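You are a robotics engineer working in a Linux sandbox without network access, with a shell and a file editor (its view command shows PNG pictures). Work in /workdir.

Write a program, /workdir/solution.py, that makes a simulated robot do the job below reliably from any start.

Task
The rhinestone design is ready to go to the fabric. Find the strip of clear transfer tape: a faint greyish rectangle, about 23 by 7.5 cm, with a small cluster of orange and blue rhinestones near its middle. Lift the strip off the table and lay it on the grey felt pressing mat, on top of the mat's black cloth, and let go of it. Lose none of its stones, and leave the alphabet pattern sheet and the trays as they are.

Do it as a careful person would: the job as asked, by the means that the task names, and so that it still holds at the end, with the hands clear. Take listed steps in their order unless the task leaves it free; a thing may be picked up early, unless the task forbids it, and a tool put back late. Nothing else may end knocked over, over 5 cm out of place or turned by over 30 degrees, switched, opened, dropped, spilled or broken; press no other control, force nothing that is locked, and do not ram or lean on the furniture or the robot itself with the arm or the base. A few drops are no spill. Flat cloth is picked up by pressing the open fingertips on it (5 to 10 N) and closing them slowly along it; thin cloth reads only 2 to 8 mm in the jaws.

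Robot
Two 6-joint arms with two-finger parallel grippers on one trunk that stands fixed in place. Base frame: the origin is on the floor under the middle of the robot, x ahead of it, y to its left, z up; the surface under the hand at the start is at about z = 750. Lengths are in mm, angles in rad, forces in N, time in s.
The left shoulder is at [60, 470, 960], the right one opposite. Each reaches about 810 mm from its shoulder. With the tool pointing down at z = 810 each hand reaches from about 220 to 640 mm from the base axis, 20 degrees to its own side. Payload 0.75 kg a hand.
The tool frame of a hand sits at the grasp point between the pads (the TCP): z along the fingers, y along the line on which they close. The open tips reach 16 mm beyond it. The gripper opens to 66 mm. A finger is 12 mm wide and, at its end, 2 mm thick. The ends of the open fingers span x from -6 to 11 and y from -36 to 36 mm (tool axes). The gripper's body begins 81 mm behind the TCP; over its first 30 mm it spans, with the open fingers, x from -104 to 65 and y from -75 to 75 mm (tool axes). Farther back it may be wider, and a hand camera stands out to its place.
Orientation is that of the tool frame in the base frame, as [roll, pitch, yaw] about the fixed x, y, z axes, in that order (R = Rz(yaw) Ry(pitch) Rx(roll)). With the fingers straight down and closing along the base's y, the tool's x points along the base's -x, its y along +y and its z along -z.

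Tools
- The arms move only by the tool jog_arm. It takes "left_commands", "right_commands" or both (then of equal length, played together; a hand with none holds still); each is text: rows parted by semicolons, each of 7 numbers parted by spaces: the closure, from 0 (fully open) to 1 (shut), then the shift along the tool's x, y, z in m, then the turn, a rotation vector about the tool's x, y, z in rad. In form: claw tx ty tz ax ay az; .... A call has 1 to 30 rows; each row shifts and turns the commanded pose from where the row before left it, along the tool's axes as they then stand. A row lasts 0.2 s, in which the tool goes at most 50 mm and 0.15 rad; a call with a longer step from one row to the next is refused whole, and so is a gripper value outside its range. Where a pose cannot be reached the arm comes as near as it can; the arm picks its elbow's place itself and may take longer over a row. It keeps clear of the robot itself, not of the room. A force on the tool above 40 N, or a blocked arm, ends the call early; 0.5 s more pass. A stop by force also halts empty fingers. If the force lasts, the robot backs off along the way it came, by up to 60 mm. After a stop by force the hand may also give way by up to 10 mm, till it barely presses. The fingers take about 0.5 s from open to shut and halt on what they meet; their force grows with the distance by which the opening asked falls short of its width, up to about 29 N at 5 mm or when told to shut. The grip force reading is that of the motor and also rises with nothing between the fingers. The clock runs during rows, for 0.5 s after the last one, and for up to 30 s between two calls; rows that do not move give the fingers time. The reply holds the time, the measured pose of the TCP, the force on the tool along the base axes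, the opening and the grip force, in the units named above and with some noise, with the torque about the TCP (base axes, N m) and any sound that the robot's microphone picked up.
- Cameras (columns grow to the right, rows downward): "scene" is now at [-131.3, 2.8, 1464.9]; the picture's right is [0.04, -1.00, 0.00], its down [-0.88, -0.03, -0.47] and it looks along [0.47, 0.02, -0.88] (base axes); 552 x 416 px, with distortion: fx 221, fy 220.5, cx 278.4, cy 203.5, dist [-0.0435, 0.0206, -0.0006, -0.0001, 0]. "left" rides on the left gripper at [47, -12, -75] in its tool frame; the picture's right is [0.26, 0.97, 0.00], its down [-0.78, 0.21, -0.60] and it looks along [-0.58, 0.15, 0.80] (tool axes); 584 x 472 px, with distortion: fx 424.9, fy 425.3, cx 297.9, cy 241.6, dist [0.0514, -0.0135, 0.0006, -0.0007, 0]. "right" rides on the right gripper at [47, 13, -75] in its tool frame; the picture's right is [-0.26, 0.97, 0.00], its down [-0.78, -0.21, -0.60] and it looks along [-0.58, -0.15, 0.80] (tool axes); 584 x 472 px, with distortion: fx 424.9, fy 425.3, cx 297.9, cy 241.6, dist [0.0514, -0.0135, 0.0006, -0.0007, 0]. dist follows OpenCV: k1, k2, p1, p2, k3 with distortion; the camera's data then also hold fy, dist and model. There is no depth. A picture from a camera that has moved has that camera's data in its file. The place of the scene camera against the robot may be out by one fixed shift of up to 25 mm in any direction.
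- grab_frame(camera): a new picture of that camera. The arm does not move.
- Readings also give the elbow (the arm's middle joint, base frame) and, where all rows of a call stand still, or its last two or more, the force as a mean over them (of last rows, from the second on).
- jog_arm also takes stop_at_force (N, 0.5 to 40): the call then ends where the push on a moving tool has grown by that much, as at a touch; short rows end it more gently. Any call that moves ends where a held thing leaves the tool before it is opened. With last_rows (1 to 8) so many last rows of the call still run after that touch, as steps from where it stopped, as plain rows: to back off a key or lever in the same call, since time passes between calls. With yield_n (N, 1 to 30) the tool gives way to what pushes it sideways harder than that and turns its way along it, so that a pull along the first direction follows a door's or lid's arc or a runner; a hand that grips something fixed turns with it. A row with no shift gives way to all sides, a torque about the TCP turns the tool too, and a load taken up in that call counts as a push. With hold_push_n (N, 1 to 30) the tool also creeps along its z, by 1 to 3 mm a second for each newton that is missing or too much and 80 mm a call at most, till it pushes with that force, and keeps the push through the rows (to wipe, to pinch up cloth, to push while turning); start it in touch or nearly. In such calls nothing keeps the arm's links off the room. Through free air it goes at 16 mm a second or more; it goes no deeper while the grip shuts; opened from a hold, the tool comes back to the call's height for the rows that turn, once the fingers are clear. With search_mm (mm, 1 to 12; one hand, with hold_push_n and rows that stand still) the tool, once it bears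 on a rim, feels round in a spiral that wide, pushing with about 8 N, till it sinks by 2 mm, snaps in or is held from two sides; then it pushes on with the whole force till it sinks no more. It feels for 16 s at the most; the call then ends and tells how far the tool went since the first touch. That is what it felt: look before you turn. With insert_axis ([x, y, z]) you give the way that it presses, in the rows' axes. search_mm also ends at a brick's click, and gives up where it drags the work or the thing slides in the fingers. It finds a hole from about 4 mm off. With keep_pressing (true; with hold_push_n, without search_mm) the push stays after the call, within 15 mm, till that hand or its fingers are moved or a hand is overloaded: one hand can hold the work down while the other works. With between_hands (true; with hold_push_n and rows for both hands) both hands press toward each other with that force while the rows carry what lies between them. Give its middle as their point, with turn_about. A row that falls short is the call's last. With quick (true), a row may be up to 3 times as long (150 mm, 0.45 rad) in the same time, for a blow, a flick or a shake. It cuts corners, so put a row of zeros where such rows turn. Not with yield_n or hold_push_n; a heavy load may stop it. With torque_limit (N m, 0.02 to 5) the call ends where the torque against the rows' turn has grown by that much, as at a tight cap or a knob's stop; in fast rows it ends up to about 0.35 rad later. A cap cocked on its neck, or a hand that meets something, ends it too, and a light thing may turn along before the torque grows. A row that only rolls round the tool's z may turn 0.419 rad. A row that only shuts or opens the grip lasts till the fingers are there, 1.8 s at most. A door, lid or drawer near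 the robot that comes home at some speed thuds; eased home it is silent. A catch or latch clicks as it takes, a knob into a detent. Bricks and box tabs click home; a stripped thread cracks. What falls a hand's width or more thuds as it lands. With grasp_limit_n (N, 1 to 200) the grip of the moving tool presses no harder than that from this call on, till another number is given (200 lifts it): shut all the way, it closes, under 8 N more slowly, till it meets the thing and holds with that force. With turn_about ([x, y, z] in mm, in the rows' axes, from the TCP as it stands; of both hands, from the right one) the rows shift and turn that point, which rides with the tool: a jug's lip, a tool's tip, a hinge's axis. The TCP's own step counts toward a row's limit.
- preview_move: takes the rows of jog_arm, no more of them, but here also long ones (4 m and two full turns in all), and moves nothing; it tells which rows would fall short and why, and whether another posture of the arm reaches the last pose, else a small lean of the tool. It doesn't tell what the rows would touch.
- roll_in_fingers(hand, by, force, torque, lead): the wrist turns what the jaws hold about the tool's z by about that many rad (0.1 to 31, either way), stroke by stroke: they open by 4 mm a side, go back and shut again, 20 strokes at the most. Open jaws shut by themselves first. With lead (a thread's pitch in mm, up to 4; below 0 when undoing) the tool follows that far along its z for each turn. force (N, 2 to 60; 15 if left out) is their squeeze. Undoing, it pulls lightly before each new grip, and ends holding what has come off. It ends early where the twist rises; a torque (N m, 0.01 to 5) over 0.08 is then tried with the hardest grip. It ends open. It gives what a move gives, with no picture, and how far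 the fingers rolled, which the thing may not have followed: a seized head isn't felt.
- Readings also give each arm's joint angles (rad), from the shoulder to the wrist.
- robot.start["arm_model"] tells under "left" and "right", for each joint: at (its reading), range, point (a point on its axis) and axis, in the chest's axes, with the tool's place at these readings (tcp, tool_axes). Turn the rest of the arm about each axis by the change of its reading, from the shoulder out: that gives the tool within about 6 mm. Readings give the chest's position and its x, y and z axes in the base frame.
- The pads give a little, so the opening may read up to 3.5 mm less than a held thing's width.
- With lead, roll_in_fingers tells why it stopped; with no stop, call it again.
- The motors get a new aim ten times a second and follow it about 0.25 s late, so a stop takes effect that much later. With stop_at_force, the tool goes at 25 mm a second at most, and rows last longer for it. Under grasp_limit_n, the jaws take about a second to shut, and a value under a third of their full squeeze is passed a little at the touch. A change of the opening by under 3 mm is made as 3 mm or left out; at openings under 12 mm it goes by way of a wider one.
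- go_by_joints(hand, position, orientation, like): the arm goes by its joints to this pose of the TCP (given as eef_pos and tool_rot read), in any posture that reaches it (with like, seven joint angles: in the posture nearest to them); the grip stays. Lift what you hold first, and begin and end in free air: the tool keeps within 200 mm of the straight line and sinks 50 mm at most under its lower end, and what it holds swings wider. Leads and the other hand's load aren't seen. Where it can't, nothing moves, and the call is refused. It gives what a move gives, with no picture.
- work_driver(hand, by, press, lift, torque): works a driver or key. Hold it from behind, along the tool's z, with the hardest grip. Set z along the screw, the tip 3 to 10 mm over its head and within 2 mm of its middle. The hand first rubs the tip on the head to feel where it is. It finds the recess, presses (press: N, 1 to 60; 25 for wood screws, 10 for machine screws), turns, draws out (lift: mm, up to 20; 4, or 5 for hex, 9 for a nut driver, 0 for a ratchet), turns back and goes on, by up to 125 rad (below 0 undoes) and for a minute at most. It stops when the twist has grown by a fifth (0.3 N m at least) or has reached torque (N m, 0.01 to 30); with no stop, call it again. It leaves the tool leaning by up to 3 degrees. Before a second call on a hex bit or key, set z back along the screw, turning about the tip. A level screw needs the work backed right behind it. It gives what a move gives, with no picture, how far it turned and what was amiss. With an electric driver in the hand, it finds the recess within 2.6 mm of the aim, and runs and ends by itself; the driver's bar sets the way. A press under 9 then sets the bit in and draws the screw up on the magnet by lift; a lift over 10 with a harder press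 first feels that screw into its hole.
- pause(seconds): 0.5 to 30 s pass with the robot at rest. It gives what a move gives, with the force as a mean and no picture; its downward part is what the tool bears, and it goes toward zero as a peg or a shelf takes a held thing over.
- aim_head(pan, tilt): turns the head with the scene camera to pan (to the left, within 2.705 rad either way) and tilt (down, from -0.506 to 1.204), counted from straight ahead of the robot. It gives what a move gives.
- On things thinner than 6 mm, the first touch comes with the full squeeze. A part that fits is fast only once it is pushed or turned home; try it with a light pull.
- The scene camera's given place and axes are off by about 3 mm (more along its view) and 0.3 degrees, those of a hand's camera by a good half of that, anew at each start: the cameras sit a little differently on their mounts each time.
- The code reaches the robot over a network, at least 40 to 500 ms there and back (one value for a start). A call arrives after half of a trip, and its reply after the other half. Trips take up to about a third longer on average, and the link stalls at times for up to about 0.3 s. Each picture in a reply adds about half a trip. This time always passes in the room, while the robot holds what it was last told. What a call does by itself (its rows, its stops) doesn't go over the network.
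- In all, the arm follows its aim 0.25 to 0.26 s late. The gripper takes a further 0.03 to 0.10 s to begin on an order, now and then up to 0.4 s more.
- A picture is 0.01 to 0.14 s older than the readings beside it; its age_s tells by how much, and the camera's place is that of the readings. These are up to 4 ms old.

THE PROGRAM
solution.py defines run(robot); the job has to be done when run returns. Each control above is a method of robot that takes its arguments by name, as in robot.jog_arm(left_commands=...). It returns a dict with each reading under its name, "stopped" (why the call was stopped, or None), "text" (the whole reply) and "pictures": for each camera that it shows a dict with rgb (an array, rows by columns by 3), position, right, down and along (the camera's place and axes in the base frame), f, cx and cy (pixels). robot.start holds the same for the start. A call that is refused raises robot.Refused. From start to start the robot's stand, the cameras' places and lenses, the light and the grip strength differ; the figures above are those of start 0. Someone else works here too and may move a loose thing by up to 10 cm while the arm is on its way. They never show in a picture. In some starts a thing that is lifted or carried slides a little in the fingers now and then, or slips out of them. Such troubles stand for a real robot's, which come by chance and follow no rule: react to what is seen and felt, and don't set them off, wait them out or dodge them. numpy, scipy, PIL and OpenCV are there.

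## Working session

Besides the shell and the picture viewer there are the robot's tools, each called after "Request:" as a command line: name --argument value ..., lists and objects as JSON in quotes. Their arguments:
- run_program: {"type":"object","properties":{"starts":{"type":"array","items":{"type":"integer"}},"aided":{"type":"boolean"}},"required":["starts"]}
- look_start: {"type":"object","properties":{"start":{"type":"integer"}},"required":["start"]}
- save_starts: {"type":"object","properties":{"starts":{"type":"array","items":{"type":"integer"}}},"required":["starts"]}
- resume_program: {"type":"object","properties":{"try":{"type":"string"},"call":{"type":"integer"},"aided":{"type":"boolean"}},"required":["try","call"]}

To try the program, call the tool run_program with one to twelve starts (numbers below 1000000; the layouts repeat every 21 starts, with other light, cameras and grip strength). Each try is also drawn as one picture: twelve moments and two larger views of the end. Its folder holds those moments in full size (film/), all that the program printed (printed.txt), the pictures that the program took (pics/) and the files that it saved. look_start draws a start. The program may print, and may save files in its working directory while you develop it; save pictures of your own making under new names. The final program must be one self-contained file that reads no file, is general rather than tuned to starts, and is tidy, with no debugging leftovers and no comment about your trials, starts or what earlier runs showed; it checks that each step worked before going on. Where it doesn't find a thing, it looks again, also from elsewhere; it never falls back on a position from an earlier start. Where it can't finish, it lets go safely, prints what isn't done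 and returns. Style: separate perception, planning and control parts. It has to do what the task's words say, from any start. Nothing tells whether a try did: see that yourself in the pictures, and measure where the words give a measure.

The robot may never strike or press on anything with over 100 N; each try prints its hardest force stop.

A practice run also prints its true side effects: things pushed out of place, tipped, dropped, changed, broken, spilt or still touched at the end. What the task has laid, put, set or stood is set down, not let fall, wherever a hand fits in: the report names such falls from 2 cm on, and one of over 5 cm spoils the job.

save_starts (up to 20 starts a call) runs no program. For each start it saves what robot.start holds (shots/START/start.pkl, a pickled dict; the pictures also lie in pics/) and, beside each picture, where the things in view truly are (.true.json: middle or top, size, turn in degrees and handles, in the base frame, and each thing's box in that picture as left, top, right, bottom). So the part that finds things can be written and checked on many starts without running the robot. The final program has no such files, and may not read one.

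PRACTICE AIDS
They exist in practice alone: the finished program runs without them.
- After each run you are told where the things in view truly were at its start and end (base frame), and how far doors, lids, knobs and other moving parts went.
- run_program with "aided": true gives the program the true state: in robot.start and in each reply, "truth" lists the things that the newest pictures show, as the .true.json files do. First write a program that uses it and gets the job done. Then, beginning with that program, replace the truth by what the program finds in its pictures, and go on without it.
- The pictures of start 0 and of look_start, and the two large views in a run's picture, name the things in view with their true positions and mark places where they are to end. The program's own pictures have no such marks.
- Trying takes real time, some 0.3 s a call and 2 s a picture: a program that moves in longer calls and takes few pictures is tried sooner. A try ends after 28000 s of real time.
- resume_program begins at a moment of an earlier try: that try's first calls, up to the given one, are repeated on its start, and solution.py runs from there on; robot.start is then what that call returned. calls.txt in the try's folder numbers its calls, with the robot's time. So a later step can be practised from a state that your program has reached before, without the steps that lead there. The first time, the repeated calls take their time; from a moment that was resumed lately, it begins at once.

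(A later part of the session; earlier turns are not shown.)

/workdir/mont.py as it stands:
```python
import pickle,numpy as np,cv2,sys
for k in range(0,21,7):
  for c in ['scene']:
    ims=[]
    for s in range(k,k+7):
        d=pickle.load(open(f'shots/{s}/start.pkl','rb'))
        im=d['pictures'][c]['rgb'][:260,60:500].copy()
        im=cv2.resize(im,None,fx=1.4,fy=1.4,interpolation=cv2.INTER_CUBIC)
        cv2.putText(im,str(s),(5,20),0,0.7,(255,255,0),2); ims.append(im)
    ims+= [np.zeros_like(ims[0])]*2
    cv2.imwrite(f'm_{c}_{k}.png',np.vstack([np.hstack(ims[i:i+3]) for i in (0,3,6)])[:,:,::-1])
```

```bash
cd /workdir; ls; ls dev runs; cat dev/lib0.py; cat dev/perc.py
```

```text
dev
m_right_0.png
m_right_18.png
m_right_9.png
m_scene_0.png
m_scene_14.png
m_scene_7.png
mont.py
mont2.py
pics
runs
shots
solution.py
start0
summ.py
v.png
v2.png
dev:
e1.py
e2.py
e3.py
e4.py
e5.py
e6.py
kin.py
lib0.py
mont.py
perc.py
t1.py
t2.py

runs:
003_start0
004_start0
004_start2
005_start2
006_start2
007_start2
008_start0
008_start1
008_start2
008_start3
008_start4
008_start5
008_start6
008_start7
009_start0
009_start1
009_start2
009_start3
009_start4
009_start5
009_start6
009_start8
import numpy as np, cv2, pickle
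from scipy.spatial.transform import Rotation as Rot
np.set_printoptions(precision=1, suppress=True, linewidth=200)
SH={'left':np.array([60,470,960.]),'right':np.array([60,-470,960.])}
def frame(yaw, tilt=0.0):
    """tool down; -x_tool points to heading yaw; tilt leans the fingers toward heading"""
    R0=np.array([[-1,0,0],[0,1,0],[0,0,-1.]])
    return Rot.from_euler('z',yaw).as_matrix()@Rot.from_euler('y',-tilt).as_matrix()@R0
def dbg(*a): print(*a,file=open('dbg.txt','a'))
class Arm:
    def __init__(s,robot,side):
        s.r=robot; s.side=side; s.last=robot.start; s.claw=0.0
        s.log=[]
    @property
    def p(s): return np.array(s.last[s.side+'_eef_pos'])
    @property
    def R(s): return Rot.from_euler('xyz',s.last[s.side+'_tool_rot']).as_matrix()
    def jog(s,rows,tag='',**kw):
        txt='; '.join(' '.join(f'{v:.5f}' for v in r) for r in rows)
        s.last=s.r.jog_arm(**{s.side+'_commands':txt},**kw)
        s.show(tag); return s.last
    def show(s,tag):
        l=s.last;k=s.side
        dbg(f"[{tag}] t={l['time']} p={s.p} rot={l[k+'_tool_rot']} F={l[k+'_wrist_force']} T={l[k+'_torque']} gap={l[k+'_finger_gap']} gf={l[k+'_gripper_force']} q={l[k+'_joint angles']} stop={l['stopped']} pics={list(l.get('pictures',{}))}")
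        for t in l.get('truth',[]) or []:
            if t['name']=='transfer tape': dbg('      tape',{k:v for k,v in t.items() if k not in('name','box','corners')})
    def rows(s,p,R,step=30,astep=0.12,claw=None,n=None):
        p0,R0=s.p,s.R
        if R is None: R=R0
        rv=Rot.from_matrix(R0.T@R).as_rotvec(); d=np.asarray(p,float)-p0
        n=n or int(max(1,np.ceil(np.linalg.norm(d)/step),np.ceil(np.linalg.norm(rv)/astep)))
        out=[]
        for i in range(n):
            Ri=R0@Rot.from_rotvec(rv*i/n).as_matrix()
            out.append([s.claw,*(Ri.T@d/n/1000),*(rv/n)])
        return out
    def move(s,p,R=None,tag='move',step=30,astep=0.12,**kw):
        rows=s.rows(p,R,step,astep)
        for i in range(0,len(rows),30): s.jog(rows[i:i+30],tag,**kw)
        return s.last
    def grab(s,cam=None,name=None):
        r=s.r.grab_frame(camera=cam or s.side)
        s.log.append((name,r)); return r
    def save(s,fn='log.pkl'):
        pickle.dump(s.log,open(fn,'wb'))
def thing(rep,name):
    return [t for t in rep['truth'] if t['name']==name and 'centre' in t][0]
import copy
from dataclasses import dataclass, replace

import cv2
import numpy as np
from scipy import ndimage
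from scipy.optimize import least_squares
from scipy.spatial.transform import Rotation

TABLE_Z = 750.0
TAPE_SIZE = (227.0, 70.0)
TAPE_CONTRAST = 0.05
CLOTH_CONTRAST = 0.5


def heading(angle):
    return np.array([np.cos(angle), np.sin(angle), 0.0])


def turn(vector):
    return Rotation.from_rotvec(vector).as_matrix()


@dataclass
class Rectangle:
    """A level rectangle; yaw is the direction of its length."""
    centre: np.ndarray
    yaw: float
    length: float
    width: float

    def point(self, along, across=0.0):
        return self.centre + along * heading(self.yaw) + across * heading(self.yaw + np.pi / 2)

    def corners(self):
        a, b = self.length / 2, self.width / 2
        return np.array([self.point(-a, -b), self.point(a, -b), self.point(a, b), self.point(-a, b)])


class View:
    def __init__(self, picture, pivot=None):
        self.rgb = np.asarray(picture["rgb"])
        self.read_position = self.position = np.array(picture["position"], float)
        self.pivot = self.position if pivot is None else np.array(pivot, float)
        axes = np.column_stack([picture[k] for k in ("right", "down", "along")])
        self.read_axes = self.axes = Rotation.from_matrix(axes).as_matrix()
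        self.lens = np.array([[picture["f"], 0, picture["cx"]],
                              [0, picture.get("fy", picture["f"]), picture["cy"]], [0, 0, 1.0]])
        self.dist = np.array(picture.get("dist", np.zeros(5)), float)
        self.grey = self.rgb.astype(np.float32).mean(axis=2)
        self.shade = np.log(self.grey + 5)
        self.skew = np.zeros(3)

    def skewed(self, skew):
        view = copy.copy(self)
        view.skew = np.array(skew, float)
        rotation = turn(view.skew)
        view.axes = rotation @ self.read_axes
        view.position = self.pivot + rotation @ (self.read_position - self.pivot)
        return view

    def project(self, points):
        local = (points - self.position) @ self.axes
        depth = np.maximum(local[..., 2], 1e-3)
        x, y = np.clip(local[..., 0] / depth, -2, 2), np.clip(local[..., 1] / depth, -2, 2)
        k1, k2, p1, p2, k3 = self.dist
        r2 = x * x + y * y
        gain = 1 + r2 * (k1 + r2 * (k2 + r2 * k3))
        u = x * gain + 2 * p1 * x * y + p2 * (r2 + 2 * x * x)
        v = y * gain + 2 * p2 * x * y + p1 * (r2 + 2 * y * y)
        pixels = np.stack([u * self.lens[0, 0] + self.lens[0, 2], v * self.lens[1, 1] + self.lens[1, 2]], -1)
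        pixels[local[..., 2] < 5] = -10
        return pixels

    def rays(self, pixels):
        flat = cv2.undistortPoints(np.asarray(pixels, float).reshape(-1, 1, 2), self.lens, self.dist)[:, 0]
        return np.column_stack([flat, np.ones(len(flat))])

    def on_plane(self, pixels, z):
        rays = self.rays(pixels) @ self.axes.T
        return self.position + rays * ((z - self.position[2]) / np.minimum(rays[:, 2:], -1e-3))

    def plan(self, image, centre, yaw, along, across):
        """The image as seen on a level plane: rows follow `along`, columns `across`."""
        grid = centre + along[:, None, None] * heading(yaw) + across[None, :, None] * heading(yaw + np.pi / 2)
        pixels = self.project(grid).astype(np.float32)
        return cv2.remap(image, pixels[..., 0], pixels[..., 1], cv2.INTER_LINEAR, borderValue=np.nan)


def table_shade(view):
    """Log brightness of the bright surfaces; NaN on fingers, floor, mat and near them."""
    smooth = cv2.GaussianBlur(view.grey, (0, 0), 1.5)
    dark = (smooth < 0.5 * np.percentile(smooth, 80)).astype(np.uint8)
    dark = cv2.morphologyEx(dark, cv2.MORPH_OPEN, np.ones((11, 11), np.uint8))
    shade = cv2.GaussianBlur(view.shade, (0, 0), 0.8)
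    shade[cv2.dilate(dark, np.ones((11, 11), np.uint8)) > 0] = np.nan
    return shade


def steps(plan, span, limit):
    """Brightness step along the columns, clipped so that strong edges do not outvote faint ones."""
    kernel = np.r_[-np.ones(span), 0, np.ones(span)] / span
    step = ndimage.correlate1d(plan, kernel, axis=1, mode="constant", cval=np.nan)
    seen = np.isfinite(step)
    return np.clip(np.where(seen, step, 0), -limit, limit), seen


def trace_edge(view, shade, a, b, reach, contrast):
    """Find the dark-to-bright edge near a-b (bright on its right). Returns pixels on it and its strength."""
    length = np.linalg.norm(b - a)
    yaw = np.arctan2(*(b - a)[1::-1])
    grain = np.clip(np.linalg.norm((a + b) / 2 - view.position) / view.lens[0, 0], 0.4, 2.0) * 0.75
    along = np.arange(3, length - 3, grain)
    across = np.arange(-reach - 6 * grain, reach + 6 * grain, grain)
    step, seen = steps(view.plan(shade, a, yaw, along, -across), 4, 1.5 * contrast)
    groups = np.array_split(np.arange(len(along)), max(4, int(length / 14)))
    profile = np.array([step[g].mean(axis=0) for g in groups]) / contrast
    cover = np.array([seen[g].mean(axis=0) for g in groups])
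    place = np.array([along[g].mean() for g in groups])
    columns = np.arange(5, len(across) - 5)
    share = place / length
    lines = np.rint(columns[:, None, None] * (1 - share) + columns[None, :, None] * share).astype(int)
    rows = np.arange(len(groups))
    total = profile[rows, lines].sum(axis=2)
    line = lines[np.unravel_index(total.argmax(), total.shape)]
    raw, _ = steps(view.plan(shade, a, yaw, along, -across), 3, np.inf)
    points = []
    for g, group in enumerate(groups):
        c = line[g]
        if cover[g, c - 3:c + 4].min() < 0.9 or profile[g, c] < 0.25:
            continue
        local = ndimage.gaussian_filter1d(raw[group].mean(axis=0), 1.0)
        c += local[c - 2:c + 3].argmax() - 2
        bend = local[c - 1] - 2 * local[c] + local[c + 1]
        if bend < 0 and local[c] >= max(local[c - 1], local[c + 1]):
            offset = across[c] + grain * (local[c - 1] - local[c + 1]) / (2 * bend)
            points.append(a + place[g] * heading(yaw) - offset * heading(yaw + np.pi / 2))
    pixels = view.project(np.array(points)) if len(points) >= 2 else np.zeros((0, 2))
    return pixels, len(pixels) / len(groups)


@dataclass
class Fit:
    shape: Rectangle
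    view: View
    support: np.ndarray
    scatter: float
    doubt: np.ndarray = None


def solve_rectangle(view, guess, edges, expected, doubt):
    """The level rectangle and the camera's skew that explain the traced edges."""
    side = np.concatenate([np.full(len(e), i) for i, e in enumerate(edges)]).astype(int)
    rays = view.rays(np.vstack(edges))

    def unpack(x):
        return Rectangle(np.array([x[3], x[4], guess.centre[2]]), *x[5:]), view.skewed(x[:3])

    def misfit(x):
        shape, camera = unpack(x)
        corners = shape.corners() - camera.position
        normals = np.cross(corners, np.roll(corners, -1, axis=0)) @ camera.axes
        normals /= np.linalg.norm(normals[:, :2], axis=1, keepdims=True)
        return view.lens[0, 0] * (rays * normals[side]).sum(axis=1)

    def residuals(x):
        e = misfit(x) / 0.3
        return np.r_[e / (1 + (e / 2) ** 2) ** 0.3, (x - expected) / doubt]

    start = np.r_[view.skew, guess.centre[:2], guess.yaw, guess.length, guess.width]
    x = least_squares(residuals, start, x_scale=doubt).x
    return *unpack(x), float(np.median(abs(misfit(x))))


def fit_rectangle(view, shade, shape, contrast, reaches, skew_doubt, size_doubt, size=None, yaw_doubt=0.3, yaw=None):
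    expected = np.r_[view.skew, shape.centre[:2], shape.yaw if yaw is None else yaw, size or (shape.length, shape.width)]
    doubt = np.r_[skew_doubt, 40, 40, yaw_doubt, size_doubt]
    for reach in reaches:
        corners = shape.corners()
        traced = [trace_edge(view, shade, corners[i], corners[(i + 1) % 4], reach, contrast) for i in range(4)]
        edges, support = [t[0] for t in traced], np.array([t[1] for t in traced])
        if sum(len(e) > 0 for e in edges) < 2:
            return None
        shape, view, scatter = solve_rectangle(view, shape, edges, expected, doubt)
    return Fit(shape, view, support, scatter)


def dark_spots(view, shade, grain=1.5):
    """Small dark spots that stand alone on the table, darkest first."""
    xs, ys = np.arange(100, 900, grain), np.arange(-500, 600, grain)
    origin = np.array([0.0, 0.0, TABLE_Z])
    plan = view.plan(shade, origin, 0.0, xs, ys)
    seen = np.isfinite(plan).astype(np.float32)
    plan = np.nan_to_num(plan)

    def blur(sigma):
        weight = cv2.GaussianBlur(seen, (0, 0), sigma / grain)
        return cv2.GaussianBlur(plan, (0, 0), sigma / grain) / np.maximum(weight, 1e-3), weight

    (fine, fine_weight), (coarse, _) = blur(4.0), blur(14.0)
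    depth = np.where(fine_weight > 0.8, coarse - fine, 0)
    peaks = np.argwhere((depth > 0.05) & (depth == ndimage.maximum_filter(depth, 15)))
    ring = np.rint(22 / grain * np.array([heading(a)[:2] for a in np.linspace(0, 2 * np.pi, 24, False)]))
    spots = []
    for peak in peaks:
        around = tuple(np.clip(peak + ring.astype(int), 0, np.array(plan.shape) - 1).T)
        levels = fine[around][fine_weight[around] > 0.8]
        if len(levels) >= 10:
            standing = np.percentile(levels, 5) - fine[tuple(peak)]
            if standing > 0.06:
                spots.append((standing, np.array([xs[peak[0]], ys[peak[1]], TABLE_Z])))
    return [spot for _, spot in sorted(spots, key=lambda s: -s[0])]


def strip_around(view, shade, spot, grain=1.25):
    """Corners of the faint strip that surrounds a spot, or None."""
    along, across = np.arange(-85, 85, 2 * grain), np.arange(-80, 80, grain)
    yaws = np.radians(np.arange(-4, 184, 1.5))
    sides = np.array([steps(view.plan(shade, spot, yaw, along, across), 3, TAPE_CONTRAST)[0].mean(axis=0)
                      for yaw in yaws]) / TAPE_CONTRAST
    falling = ndimage.maximum_filter1d(-sides, 3, axis=0)
    rising = ndimage.maximum_filter1d(sides, 3, axis=0)
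    gap = across[None, :] - across[:, None]
    allowed = (abs(gap / TAPE_SIZE[1] - 1) < 0.2) & (across[:, None] < -4) & (across[None, :] > 4)
    pairs = np.where(allowed, np.minimum(falling[:, :, None], rising[:, None, :])
                     + 0.2 * (falling[:, :, None] + rising[:, None, :]), 0)
    k, i, j = np.unravel_index(pairs.argmax(), pairs.shape)
    if pairs[k, i, j] < 0.25:
        return None
    near = slice(max(k - 1, 0), k + 2)
    yaw = (yaws[near][(-sides[near, i]).argmax()] + yaws[near][sides[near, j].argmax()]) / 2
    width = across[j] - across[i]
    middle = spot + (across[i] + across[j]) / 2 * heading(yaw + np.pi / 2)
    along, across = np.arange(-190, 190, grain), np.arange(-width / 2 + 5, width / 2 - 5, grain)
    ends = np.array([steps(view.plan(shade, middle, yaw - np.pi / 2 + skew, across, along), 3,
                           TAPE_CONTRAST)[0].mean(axis=0) for skew in [0.0]]) / TAPE_CONTRAST
    falling, rising = (-ends).max(axis=0), ends.max(axis=0)
    gap = along[None, :] - along[:, None]
    allowed = (abs(gap / TAPE_SIZE[0] - 1) < 0.25) & (along[:, None] < -50) & (along[None, :] > 50)
    pairs = np.where(allowed, falling[:, None] + rising[None, :] - 0.8 * abs(gap / width - TAPE_SIZE[0] / TAPE_SIZE[1]) / 3.2, -9)
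    i, j = np.unravel_index(pairs.argmax(), pairs.shape)
    centre = middle + (along[i] + along[j]) / 2 * heading(yaw)
    return Rectangle(centre, yaw, along[j] - along[i], width)


def find_tape(view, skew_doubt=(0.06, 0.06, 0.001)):
    shade = table_shade(view)
    fits = []
    for spot in dark_spots(view, shade)[:10]:
        guess = strip_around(view, shade, spot)
        fit = guess and fit_rectangle(view, shade, guess, TAPE_CONTRAST, (9, 4), skew_doubt, (8, 3), TAPE_SIZE)
        if fit:
            fits.append((fit, spot))
    return max(fits, key=lambda f: f[0].support.sum(), default=None)
```

```bash
cd /workdir; cat dev/e6.py; cat dev/kin.py; cat dev/mont.py
```

```text
VAR={0:(0,45,22,0.25),1:(0,30,15,0.25),3:(0,20,12,0.25),4:(45,35,28,0.3),2:(90,30,25,0),5:(90,20,18,0),8:(90,42,30,0),6:(0,30,30,0.25)}
def run(robot):
    import os
    ang,gap,back,tilt=VAR[int(os.getcwd().split('start')[-1])]
    A=Arm(robot,'left')
    t=thing(robot.start,'transfer tape'); c=np.array(t['centre']); oc=np.array(t['own_corners'])
    u=oc[1]-oc[0]; u/=np.linalg.norm(u)   # toward left end
    head=np.arctan2(-u[1],-u[0])
    def tp(tag):
        t=thing(A.last,'transfer tape') if any(x['name']=='transfer tape' for x in A.last['truth']) else None
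        if t:
            o=np.array(t['own_corners'])
            print(tag,'gap',A.last['left_finger_gap'],A.last['left_gripper_force'],'top',t['top_z'],'open',t['lies_open'],'cz',o[:,2],'L %.0f %.0f W %.0f'%(np.linalg.norm(o[0]-o[1]),np.linalg.norm(o[2]-o[3]),np.linalg.norm(o[1]-o[2])),'shift',np.array(t['centre'])-c)
    B=Arm(robot,'right')
    B.move([300,-330,1000],frame(0.3),'park',step=45); A.last=B.last
    A.move(c+u*150+[0,0,190],frame(head),'over',step=45)
    v=View(A.grab()['pictures']['left'],A.p)
    fit,spot=find_tape(v)
    sk=fit.view.skew.copy(); sk[2]=(np.radians(133.2)-fit.shape.yaw+np.pi/2)%np.pi-np.pi/2
    fit,spot=find_tape(v.skewed(sk))
    E=turn(fit.view.skew); print('var',ang,gap,back,'skew',np.degrees(fit.view.skew),'err',fit.shape.centre-c)
    R=E.T@frame(head+np.radians(ang),tilt)
    tip=fit.shape.centre+u*(fit.shape.length/2-back)
    g=tip-frame(head+np.radians(ang),tilt)[:,2]*16
    A.claw=1-gap/66
    A.move(g+[0,0,90],R,'h',step=25)
    A.move(g+[0,0,45],R,'h',step=15)
    A.move(g+[0,0,22],R,'h',step=8)
    A.move(g+[0,0,10],R,'h',step=5)
    A.grab()
    ax=[float(v) for v in A.R.T@[0,0,-1]]
    A.jog([[A.claw,0,0,0,0,0,0]]*10,'press',hold_push_n=6,insert_axis=ax); tp('press')
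    A.grab()
    n=int(gap/4.5)
    A.jog([[k,0,0,0,0,0,0] for k in np.linspace(A.claw,0.92,n+1)[1:]]+[[1,0,0,0,0,0,0]],'close',hold_push_n=6,insert_axis=ax); tp('close')
    A.claw=1; z=A.p[2]
    A.grab()
    A.move(A.p+[0,0,90],None,'lift',step=20); tp('lift'); A.grab()
    A.move([*A.p[:2],z+14],None,'down',step=20)
    A.claw=0.3
    A.jog([[0.7,0,0,0,0,0,0],[0.3,0,0,0,0,0,0]],'open')
    A.move(A.p+[0,0,50],None,'up',step=25); tp('released'); A.grab()
import numpy as np,pickle
from scipy.spatial.transform import Rotation as Rot
from scipy.optimize import least_squares
import sys; sys.path.insert(0,'dev')
from lib0 import frame
d=pickle.load(open('shots/0/start.pkl','rb'))
def fk(m,q):
    R=np.eye(3);t=np.zeros(3)
    for p,a,q0,qi in zip(m['point'],m['axis'],m['at'],q):
        a=np.array(a);n=np.linalg.norm(a)
        if n<.5: continue
        Ri=Rot.from_rotvec(a/n*(qi-q0)).as_matrix(); p=np.array(p)
        t=R@(p-Ri@p)+t; R=R@Ri
    return R@np.array(m['tcp'])+t+[0,0,960], R@np.array(m['tool_axes']).T
def ik(m,p,R,q0=None):
    idx=[0,1,3,4,5,6]; rg=np.array(m['range'])[idx]
    def f(x):
        q=np.zeros(7);q[idx]=x; a,B=fk(m,q)
        return np.r_[a-p,300*Rot.from_matrix(B@R.T).as_rotvec()]
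    x0=np.array(m['at'])[idx] if q0 is None else q0
    r=least_squares(f,x0,bounds=(rg[:,0],rg[:,1]))
    return r.x,np.linalg.norm(r.fun)
if __name__=='__main__':
    m=d['arm_model']['left']
    np.set_printoptions(precision=2,suppress=True)
    h=-0.8
    for tilt in (0,0.1,0.2,0.3,0.45,0.6,0.8,1.0):
        for r in range(500,820,5):
            x,e=ik(m,np.array([60+r*np.cos(h),470+r*np.sin(h),762]),frame(h,tilt))
            if e>0.5: break
            last=(r,x)
        print(tilt,last)
import sys,glob,cv2,numpy as np,os
# usage: mont.py out cols scale files...
out,cols,sc=sys.argv[1],int(sys.argv[2]),float(sys.argv[3]); fs=sys.argv[4:]
ims=[]
for f in fs:
    im=cv2.imread(f); im=cv2.resize(im,(int(584*sc),int(472*sc)),interpolation=cv2.INTER_AREA if sc<1 else cv2.INTER_CUBIC)
    cv2.putText(im,os.path.basename(f)[:-4],(5,20),0,0.6,(0,255,255),2); ims.append(im)
while len(ims)%cols: ims.append(np.zeros_like(ims[0]))
cv2.imwrite(out,np.vstack([np.hstack(ims[i:i+cols]) for i in range(0,len(ims),cols)]))
```

View /workdir/start0/pics/000_scene.png

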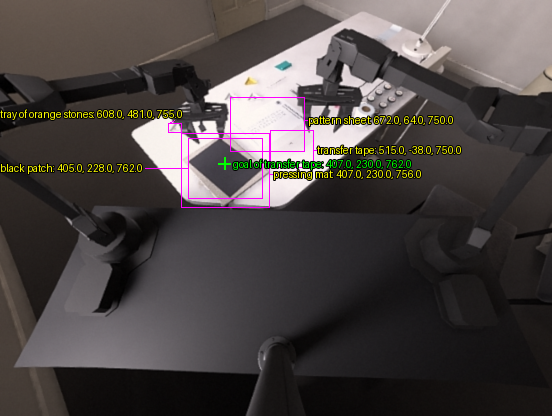

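```bash
cd /workdir; ls runs/008_start0 runs/008_start0/pics runs/006_start2/pics runs/009_start5 runs/009_start5/pics; cat dev/e5.py; cat dev/e4.py; cat start0/pics/000_scene.json; ls shots/0 shots/0/*
```

```text
runs/006_start2/pics:
029_scene.json
029_scene.png
039_left.json
039_left.png
044_left.json
044_left.png
051_left.json
051_left.png
053_left.json
053_left.png
056_left.json
056_left.png

runs/008_start0:
calls.txt
film
film.png
log.pkl
pics
printed.txt
solution.py

runs/008_start0/pics:
000_left.json
000_left.png
000_right.json
000_right.png
000_scene.json
000_scene.png
003_left.json
003_left.png
006_left.json
006_left.png
008_scene.json
008_scene.png
010_left.json
010_left.png
012_left.json
012_left.png
015_left.json
015_left.png

runs/009_start5:
calls.txt
dbg.txt
film
film.png
pics
printed.txt
solution.py

runs/009_start5/pics:
000_left.json
000_left.png
000_right.json
000_right.png
000_scene.json
000_scene.png
003_left.json
003_left.png
009_left.json
009_left.png
012_left.json
012_left.png
014_left.json
014_left.png
016_left.json
016_left.png
021_left.json
021_left.png
def run(robot):
    A=Arm(robot,'left')
    t=thing(robot.start,'transfer tape'); c=np.array(t['centre']); oc=np.array(t['own_corners'])
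    cl=np.array(thing(robot.start,'black patch')['centre'])
    u=oc[1]-oc[0]; u/=np.linalg.norm(u)   # toward left end
    head=np.arctan2(-u[1],-u[0])
    def g(name,cam=None):
        r=A.r.grab_frame(camera=cam or 'left'); A.log.append((name,r,{k:v for k,v in A.last.items() if k!='pictures'}))
    B=Arm(robot,'right')
    B.move([300,-330,1000],frame(0.3),'park',step=45); A.last=B.last
    h=np.radians(-40); d=np.array([np.cos(h),np.sin(h),0])
    A.move(cl-d*60+[0,0,260],frame(h,-0.15),'cloth',step=45); g('cloth')
    A.move(c+u*150+[0,0,190],frame(head),'over',step=45); g('over')
    A.last=robot.aim_head(pan=0.25,tilt=1.0); g('scene','scene')
    A.claw=0.4
    for hh in (90,40):
        A.move(c+u*90+[0,0,hh],frame(head,0.25),'hover',step=25); g(f'hover{hh}')
    A.move(c+u*125+[0,0,70],frame(head-np.pi/2),'along',step=25); g('along')
    A.save()
def run(robot):
    A=Arm(robot,'left'); A.claw=0.75
    R=frame(np.radians(50)-np.pi/2)
    A.move([386,298,812],R,'over',step=8)
    A.move([386,298,795],R,'down',step=5)
    A.grab()
    A.move([386,298,784],R,'down',step=5)
    ax=[float(v) for v in A.R.T@[0,0,-1]]
    A.jog([[A.claw,0,0,0,0,0,0]]*8,'press',hold_push_n=3,insert_axis=ax)
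    A.grab()
    A.move(A.p+[0,0,70],R,'up',step=8); A.grab()
    A.save()
{"position": [-131.3, 2.8, 1464.9], "right": [0.037, -0.9993, 0.0], "down": [-0.8843, -0.0327, -0.4657], "along": [0.4654, 0.0172, -0.8849], "f": 221.0, "cx": 278.4, "cy": 203.5, "fy": 220.5, "dist": [-0.0435, 0.0206, -0.0006, -0.0001, 0], "model": "radial", "age_s": 0.048}shots/0/start.pkl

shots/0:
pics
start.pkl

shots/0/pics:
000_left.json
000_left.png
000_left.true.json
000_right.json
000_right.png
000_right.true.json
000_scene.json
000_scene.png
000_scene.true.json
```

```bash
cd /workdir; python3 dev/mont.py v.png 3 0.85 runs/008_start0/pics/000_left.png runs/008_start0/pics/000_right.png runs/008_start0/pics/003_left.png runs/008_start0/pics/006_left.png runs/008_start0/pics/008_scene.png runs/008_start0/pics/015_left.png; cat runs/008_start0/calls.txt | cut -c1-200; cat shots/0/pics/000_scene.true.json | head -c 3000
```

```text
1 1.8 s jog_arm
2 3.5 s jog_arm
3 3.6 s grab_frame
4 5.2 s jog_arm
5 5.3 s grab_frame
6 6.5 s aim_head
7 6.6 s grab_frame
8 8.4 s jog_arm
9 8.5 s grab_frame
10 9.7 s jog_arm
11 9.7 s grab_frame
12 13.2 s jog_arm
13 13.2 s grab_frame
{"time_s": 0.0, "things": [{"name": "transfer tape", "centre": [515.0, -38.0, 750.0], "corners": [[568.0, -143.0, 750.0], [617.0, -96.0, 750.0], [463.0, 68.0, 750.0], [413.0, 21.0, 750.0]], "top_z": 750.0, "own_corners": [[617.0, -96.0, 750.0], [463.0, 68.0, 750.0], [413.0, 21.0, 750.0], [568.0, -143.0, 750.0]], "lies_open": 1.0, "box": [270, 130, 313, 167]}, {"name": "pressing mat", "top": [407.0, 230.0, 762.0], "size": [280.0, 210.0], "yaw": -135.0}, {"name": "black patch", "centre": [405.0, 228.0, 762.0], "corners": [[260.0, 187.0, 762.0], [390.0, 78.0, 762.0], [551.0, 270.0, 762.0], [420.0, 379.0, 762.0]], "top_z": 762.0, "own_corners":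 [[420.0, 379.0, 762.0], [260.0, 187.0, 762.0], [390.0, 78.0, 762.0], [551.0, 270.0, 762.0]], "lies_open": 1.0, "box": [188, 138, 262, 198]}, {"name": "pressing mat", "centre": [407.0, 230.0, 756.0], "size": [290.0, 220.0, 12.0], "yaw": -135.0, "tilt": 0, "foot_top_z": [750.0, 762.0], "box": [181, 133, 269, 207]}, {"name": "pattern sheet", "centre": [672.0, 64.0, 750.0], "corners": [[694.0, -117.0, 750.0], [849.0, 25.0, 750.0], [649.0, 244.0, 750.0], [494.0, 102.0, 750.0]], "top_z": 750.0, "own_corners": [[849.0, 25.0, 750.0], [649.0, 244.0, 750.0], [494.0, 102.0, 750.0], [694.0, -117.0, 750.0]], "lies_open": 1.0, "box": [230, 97, 304, 151]}, {"name": "tray of orange stones", "centre": [608.0, 481.0, 755.0], "size": [64.0, 74.0, 10.0], "yaw": 135.0, "tilt": 0, "foot_top_z": [750.0, 760.0], "box": [168, 123, 181, 132]}, {"name": "tray of green stones", "centre": [714.0, 375.0, 755.0], "size": [64.0, 74.0, 10.0], "yaw": 135.0, "tilt": 0, "foot_top_z": [750.0, 760.0]}]}
```

View /workdir/v.png

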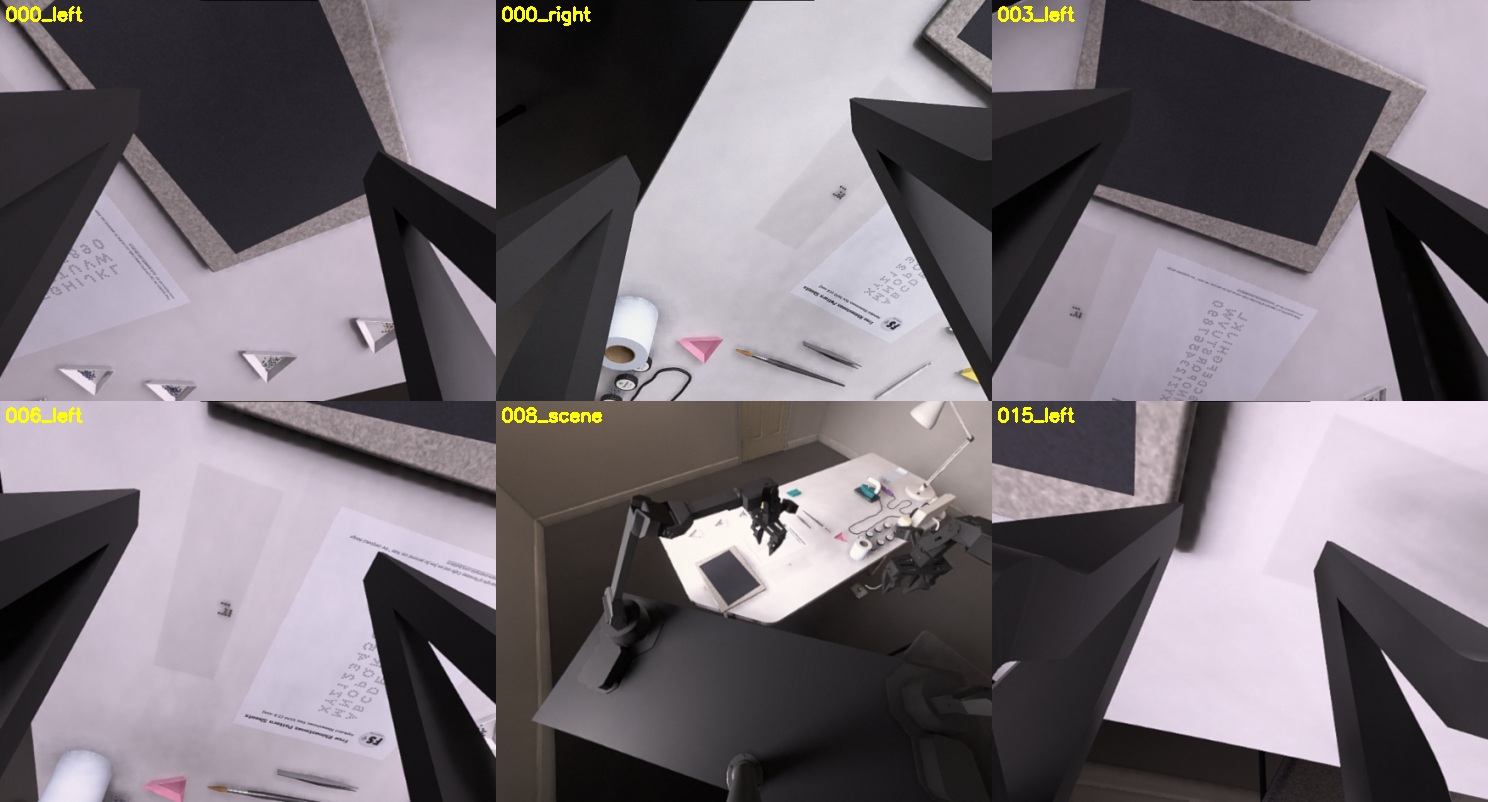

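```bash
cd /workdir; cat runs/009_start3/printed.txt runs/009_start5/printed.txt; cut -c1-260 runs/009_start3/dbg.txt | grep -v '^   '; python3 dev/mont.py v.png 4 0.65 runs/009_start3/pics/0{09,14,16,21}_left.png runs/009_start5/pics/0{09,14,16,21}_left.png; ls runs/009_start3/pics runs/009_start3/film
```

```text
var 0 20 12 skew [-1.  -1.1  0.7] err [3.5 0.2 0. ]
press gap 20.4 0.1 top 750.0 open 1.0 cz [750. 750. 750. 750.] L 226 226 W 69 shift [ 3. -3.  0.]
close gap 1.5 27.0 top 765.0 open 0.98 cz [750. 750. 750. 750.] L 225 223 W 50 shift [-3. -6.  4.]
lift gap 1.5 26.8 top 816.0 open 0.89 cz [750. 789. 790. 750.] L 209 210 W 38 shift [-23.   7.  26.]
released gap 46.2 0.0 top 766.0 open 1.0 cz [750. 750. 750. 750.] L 225 225 W 54 shift [-14.  -4.   3.]
var 90 20 18 skew [-1.9  1.4  3.8] err [ 1.5 -0.8  0. ]
press gap 20.0 0.0 top 750.0 open 1.0 cz [750. 750. 750. 750.] L 226 226 W 67 shift [ 1. -1.  0.]
close gap 1.2 33.1 top 756.0 open 1.0 cz [750. 750. 750. 750.] L 224 224 W 56 shift [0. 2. 0.]
lift gap 1.2 33.3 top 813.0 open 0.92 cz [750. 806. 807. 750.] L 214 215 W 57 shift [-14.  20.  19.]
released gap 46.2 0.1 top 759.0 open 1.0 cz [750. 750. 750. 750.] L 224 226 W 59 shift [-4.  7.  1.]
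[park] t=2.0 p=[ 301.7 -323.7 1001.2] rot=[3.133, -0.006, -2.841] F=[10.2, 6.2, 2.1] T=[0.14, -0.36, 0.01] gap=65.9 gf=0.0 q=[0.538, -0.229, 0.0, 2.016, 0.009, 1.356, 0.234] stop=None pics=[]
[over] t=4.0 p=[413.1  73.8 941.5] rot=[3.135, 0.007, 2.336] F=[-15.0, 16.8, -4.2] T=[-0.19, -0.24, 0.05] gap=65.9 gf=0.0 q=[0.846, 0.656, 0.0, 0.981, -0.007, 1.499, 0.038] stop=None pics=[]
[h] t=7.8 p=[445.5  36.4 861.5] rot=[3.138, 0.223, 2.302] F=[2.6, -2.3, 4.6] T=[0.23, 0.14, 0.02] gap=20.4 gf=0.1 q=[0.846, 0.749, 0.0, 1.103, -0.005, 1.068, 0.009] stop=None pics=[]
[h] t=9.1 p=[445.8  37.2 811.9] rot=[-3.134, 0.224, 2.312] F=[1.9, -3.3, 4.3] T=[0.28, 0.19, 0.02] gap=20.4 gf=0.0 q=[0.841, 0.813, 0.0, 1.154, 0.005, 0.951, 0.009] stop=None pics=[]
[h] t=10.7 p=[447.1  39.7 786.8] rot=[-3.136, 0.232, 2.316] F=[2.8, -3.1, 5.1] T=[0.2, 0.28, -0.02] gap=20.4 gf=0.0 q=[0.836, 0.845, 0.0, 1.185, 0.003, 0.878, 0.007] stop=None pics=[]
[h] t=11.8 p=[445.3  43.3 771.3] rot=[-3.141, 0.208, 2.314] F=[-13.2, 14.7, 5.0] T=[0.24, 0.31, -0.03] gap=20.4 gf=0.1 q=[0.836, 0.874, 0.0, 1.182, -0.002, 0.878, 0.009] stop=None pics=[]
[press] t=14.5 p=[448.7  39.5 767. ] rot=[3.142, 0.227, 2.314] F=[-10.5, 12.6, 10.8] T=[0.29, 0.28, 0.02] gap=20.4 gf=0.1 q=[0.836, 0.888, 0.0, 1.173, -0.002, 0.853, 0.009] stop=None pics=[]
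[close] t=16.6 p=[449.6  38.3 767. ] rot=[-3.141, 0.231, 2.313] F=[-5.8, 8.0, 11.1] T=[0.23, 0.24, -0.03] gap=1.5 gf=27.0 q=[0.838, 0.892, 0.0, 1.168, -0.002, 0.853, 0.009] stop=None pics=[]
[lift] t=18.2 p=[442.   46.2 822.5] rot=[3.141, 0.169, 2.313] F=[0.2, 0.5, -9.0] T=[-0.3, -0.2, 0.01] gap=1.5 gf=26.8 q=[0.838, 0.799, 0.0, 1.136, -0.002, 1.037, 0.009] stop=None pics=[]
[down] t=19.5 p=[449.4  38.1 811.5] rot=[3.142, 0.22, 2.313] F=[2.8, -3.1, 6.2] T=[0.26, 0.27, 0.01] gap=1.5 gf=26.7 q=[0.838, 0.822, 0.0, 1.14, -0.002, 0.96, 0.009] stop=None pics=[]
[open] t=21.7 p=[449.3  38.  811.1] rot=[3.142, 0.22, 2.313] F=[-1.6, 2.1, -0.4] T=[-0.09, -0.21, 0.01] gap=46.2 gf=0.1 q=[0.838, 0.822, 0.0, 1.14, -0.002, 0.96, 0.009] stop=None pics=[]
[up] t=22.7 p=[443.5  44.9 828.5] rot=[3.138, 0.171, 2.311] F=[-0.9, -0.1, -8.1] T=[-0.3, -0.13, 0.03] gap=46.2 gf=0.0 q=[0.838, 0.798, 0.0, 1.119, -0.005, 1.054, 0.009] stop=None pics=[]
runs/009_start3/film:
00_0s.png
01_0s.png
02_8s.png
03_8s.png
04_8s.png
05_15s.png
06_15s.png
07_22s.png
08_22s.png
09_22s.png
10_23s.png
11_23s.png

runs/009_start3/pics:
000_left.json
000_left.png
000_right.json
000_right.png
000_scene.json
000_scene.png
003_left.json
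003_left.png
009_left.json
009_left.png
012_left.json
012_left.png
014_left.json
014_left.png
016_left.json
016_left.png
021_left.json
021_left.png
```

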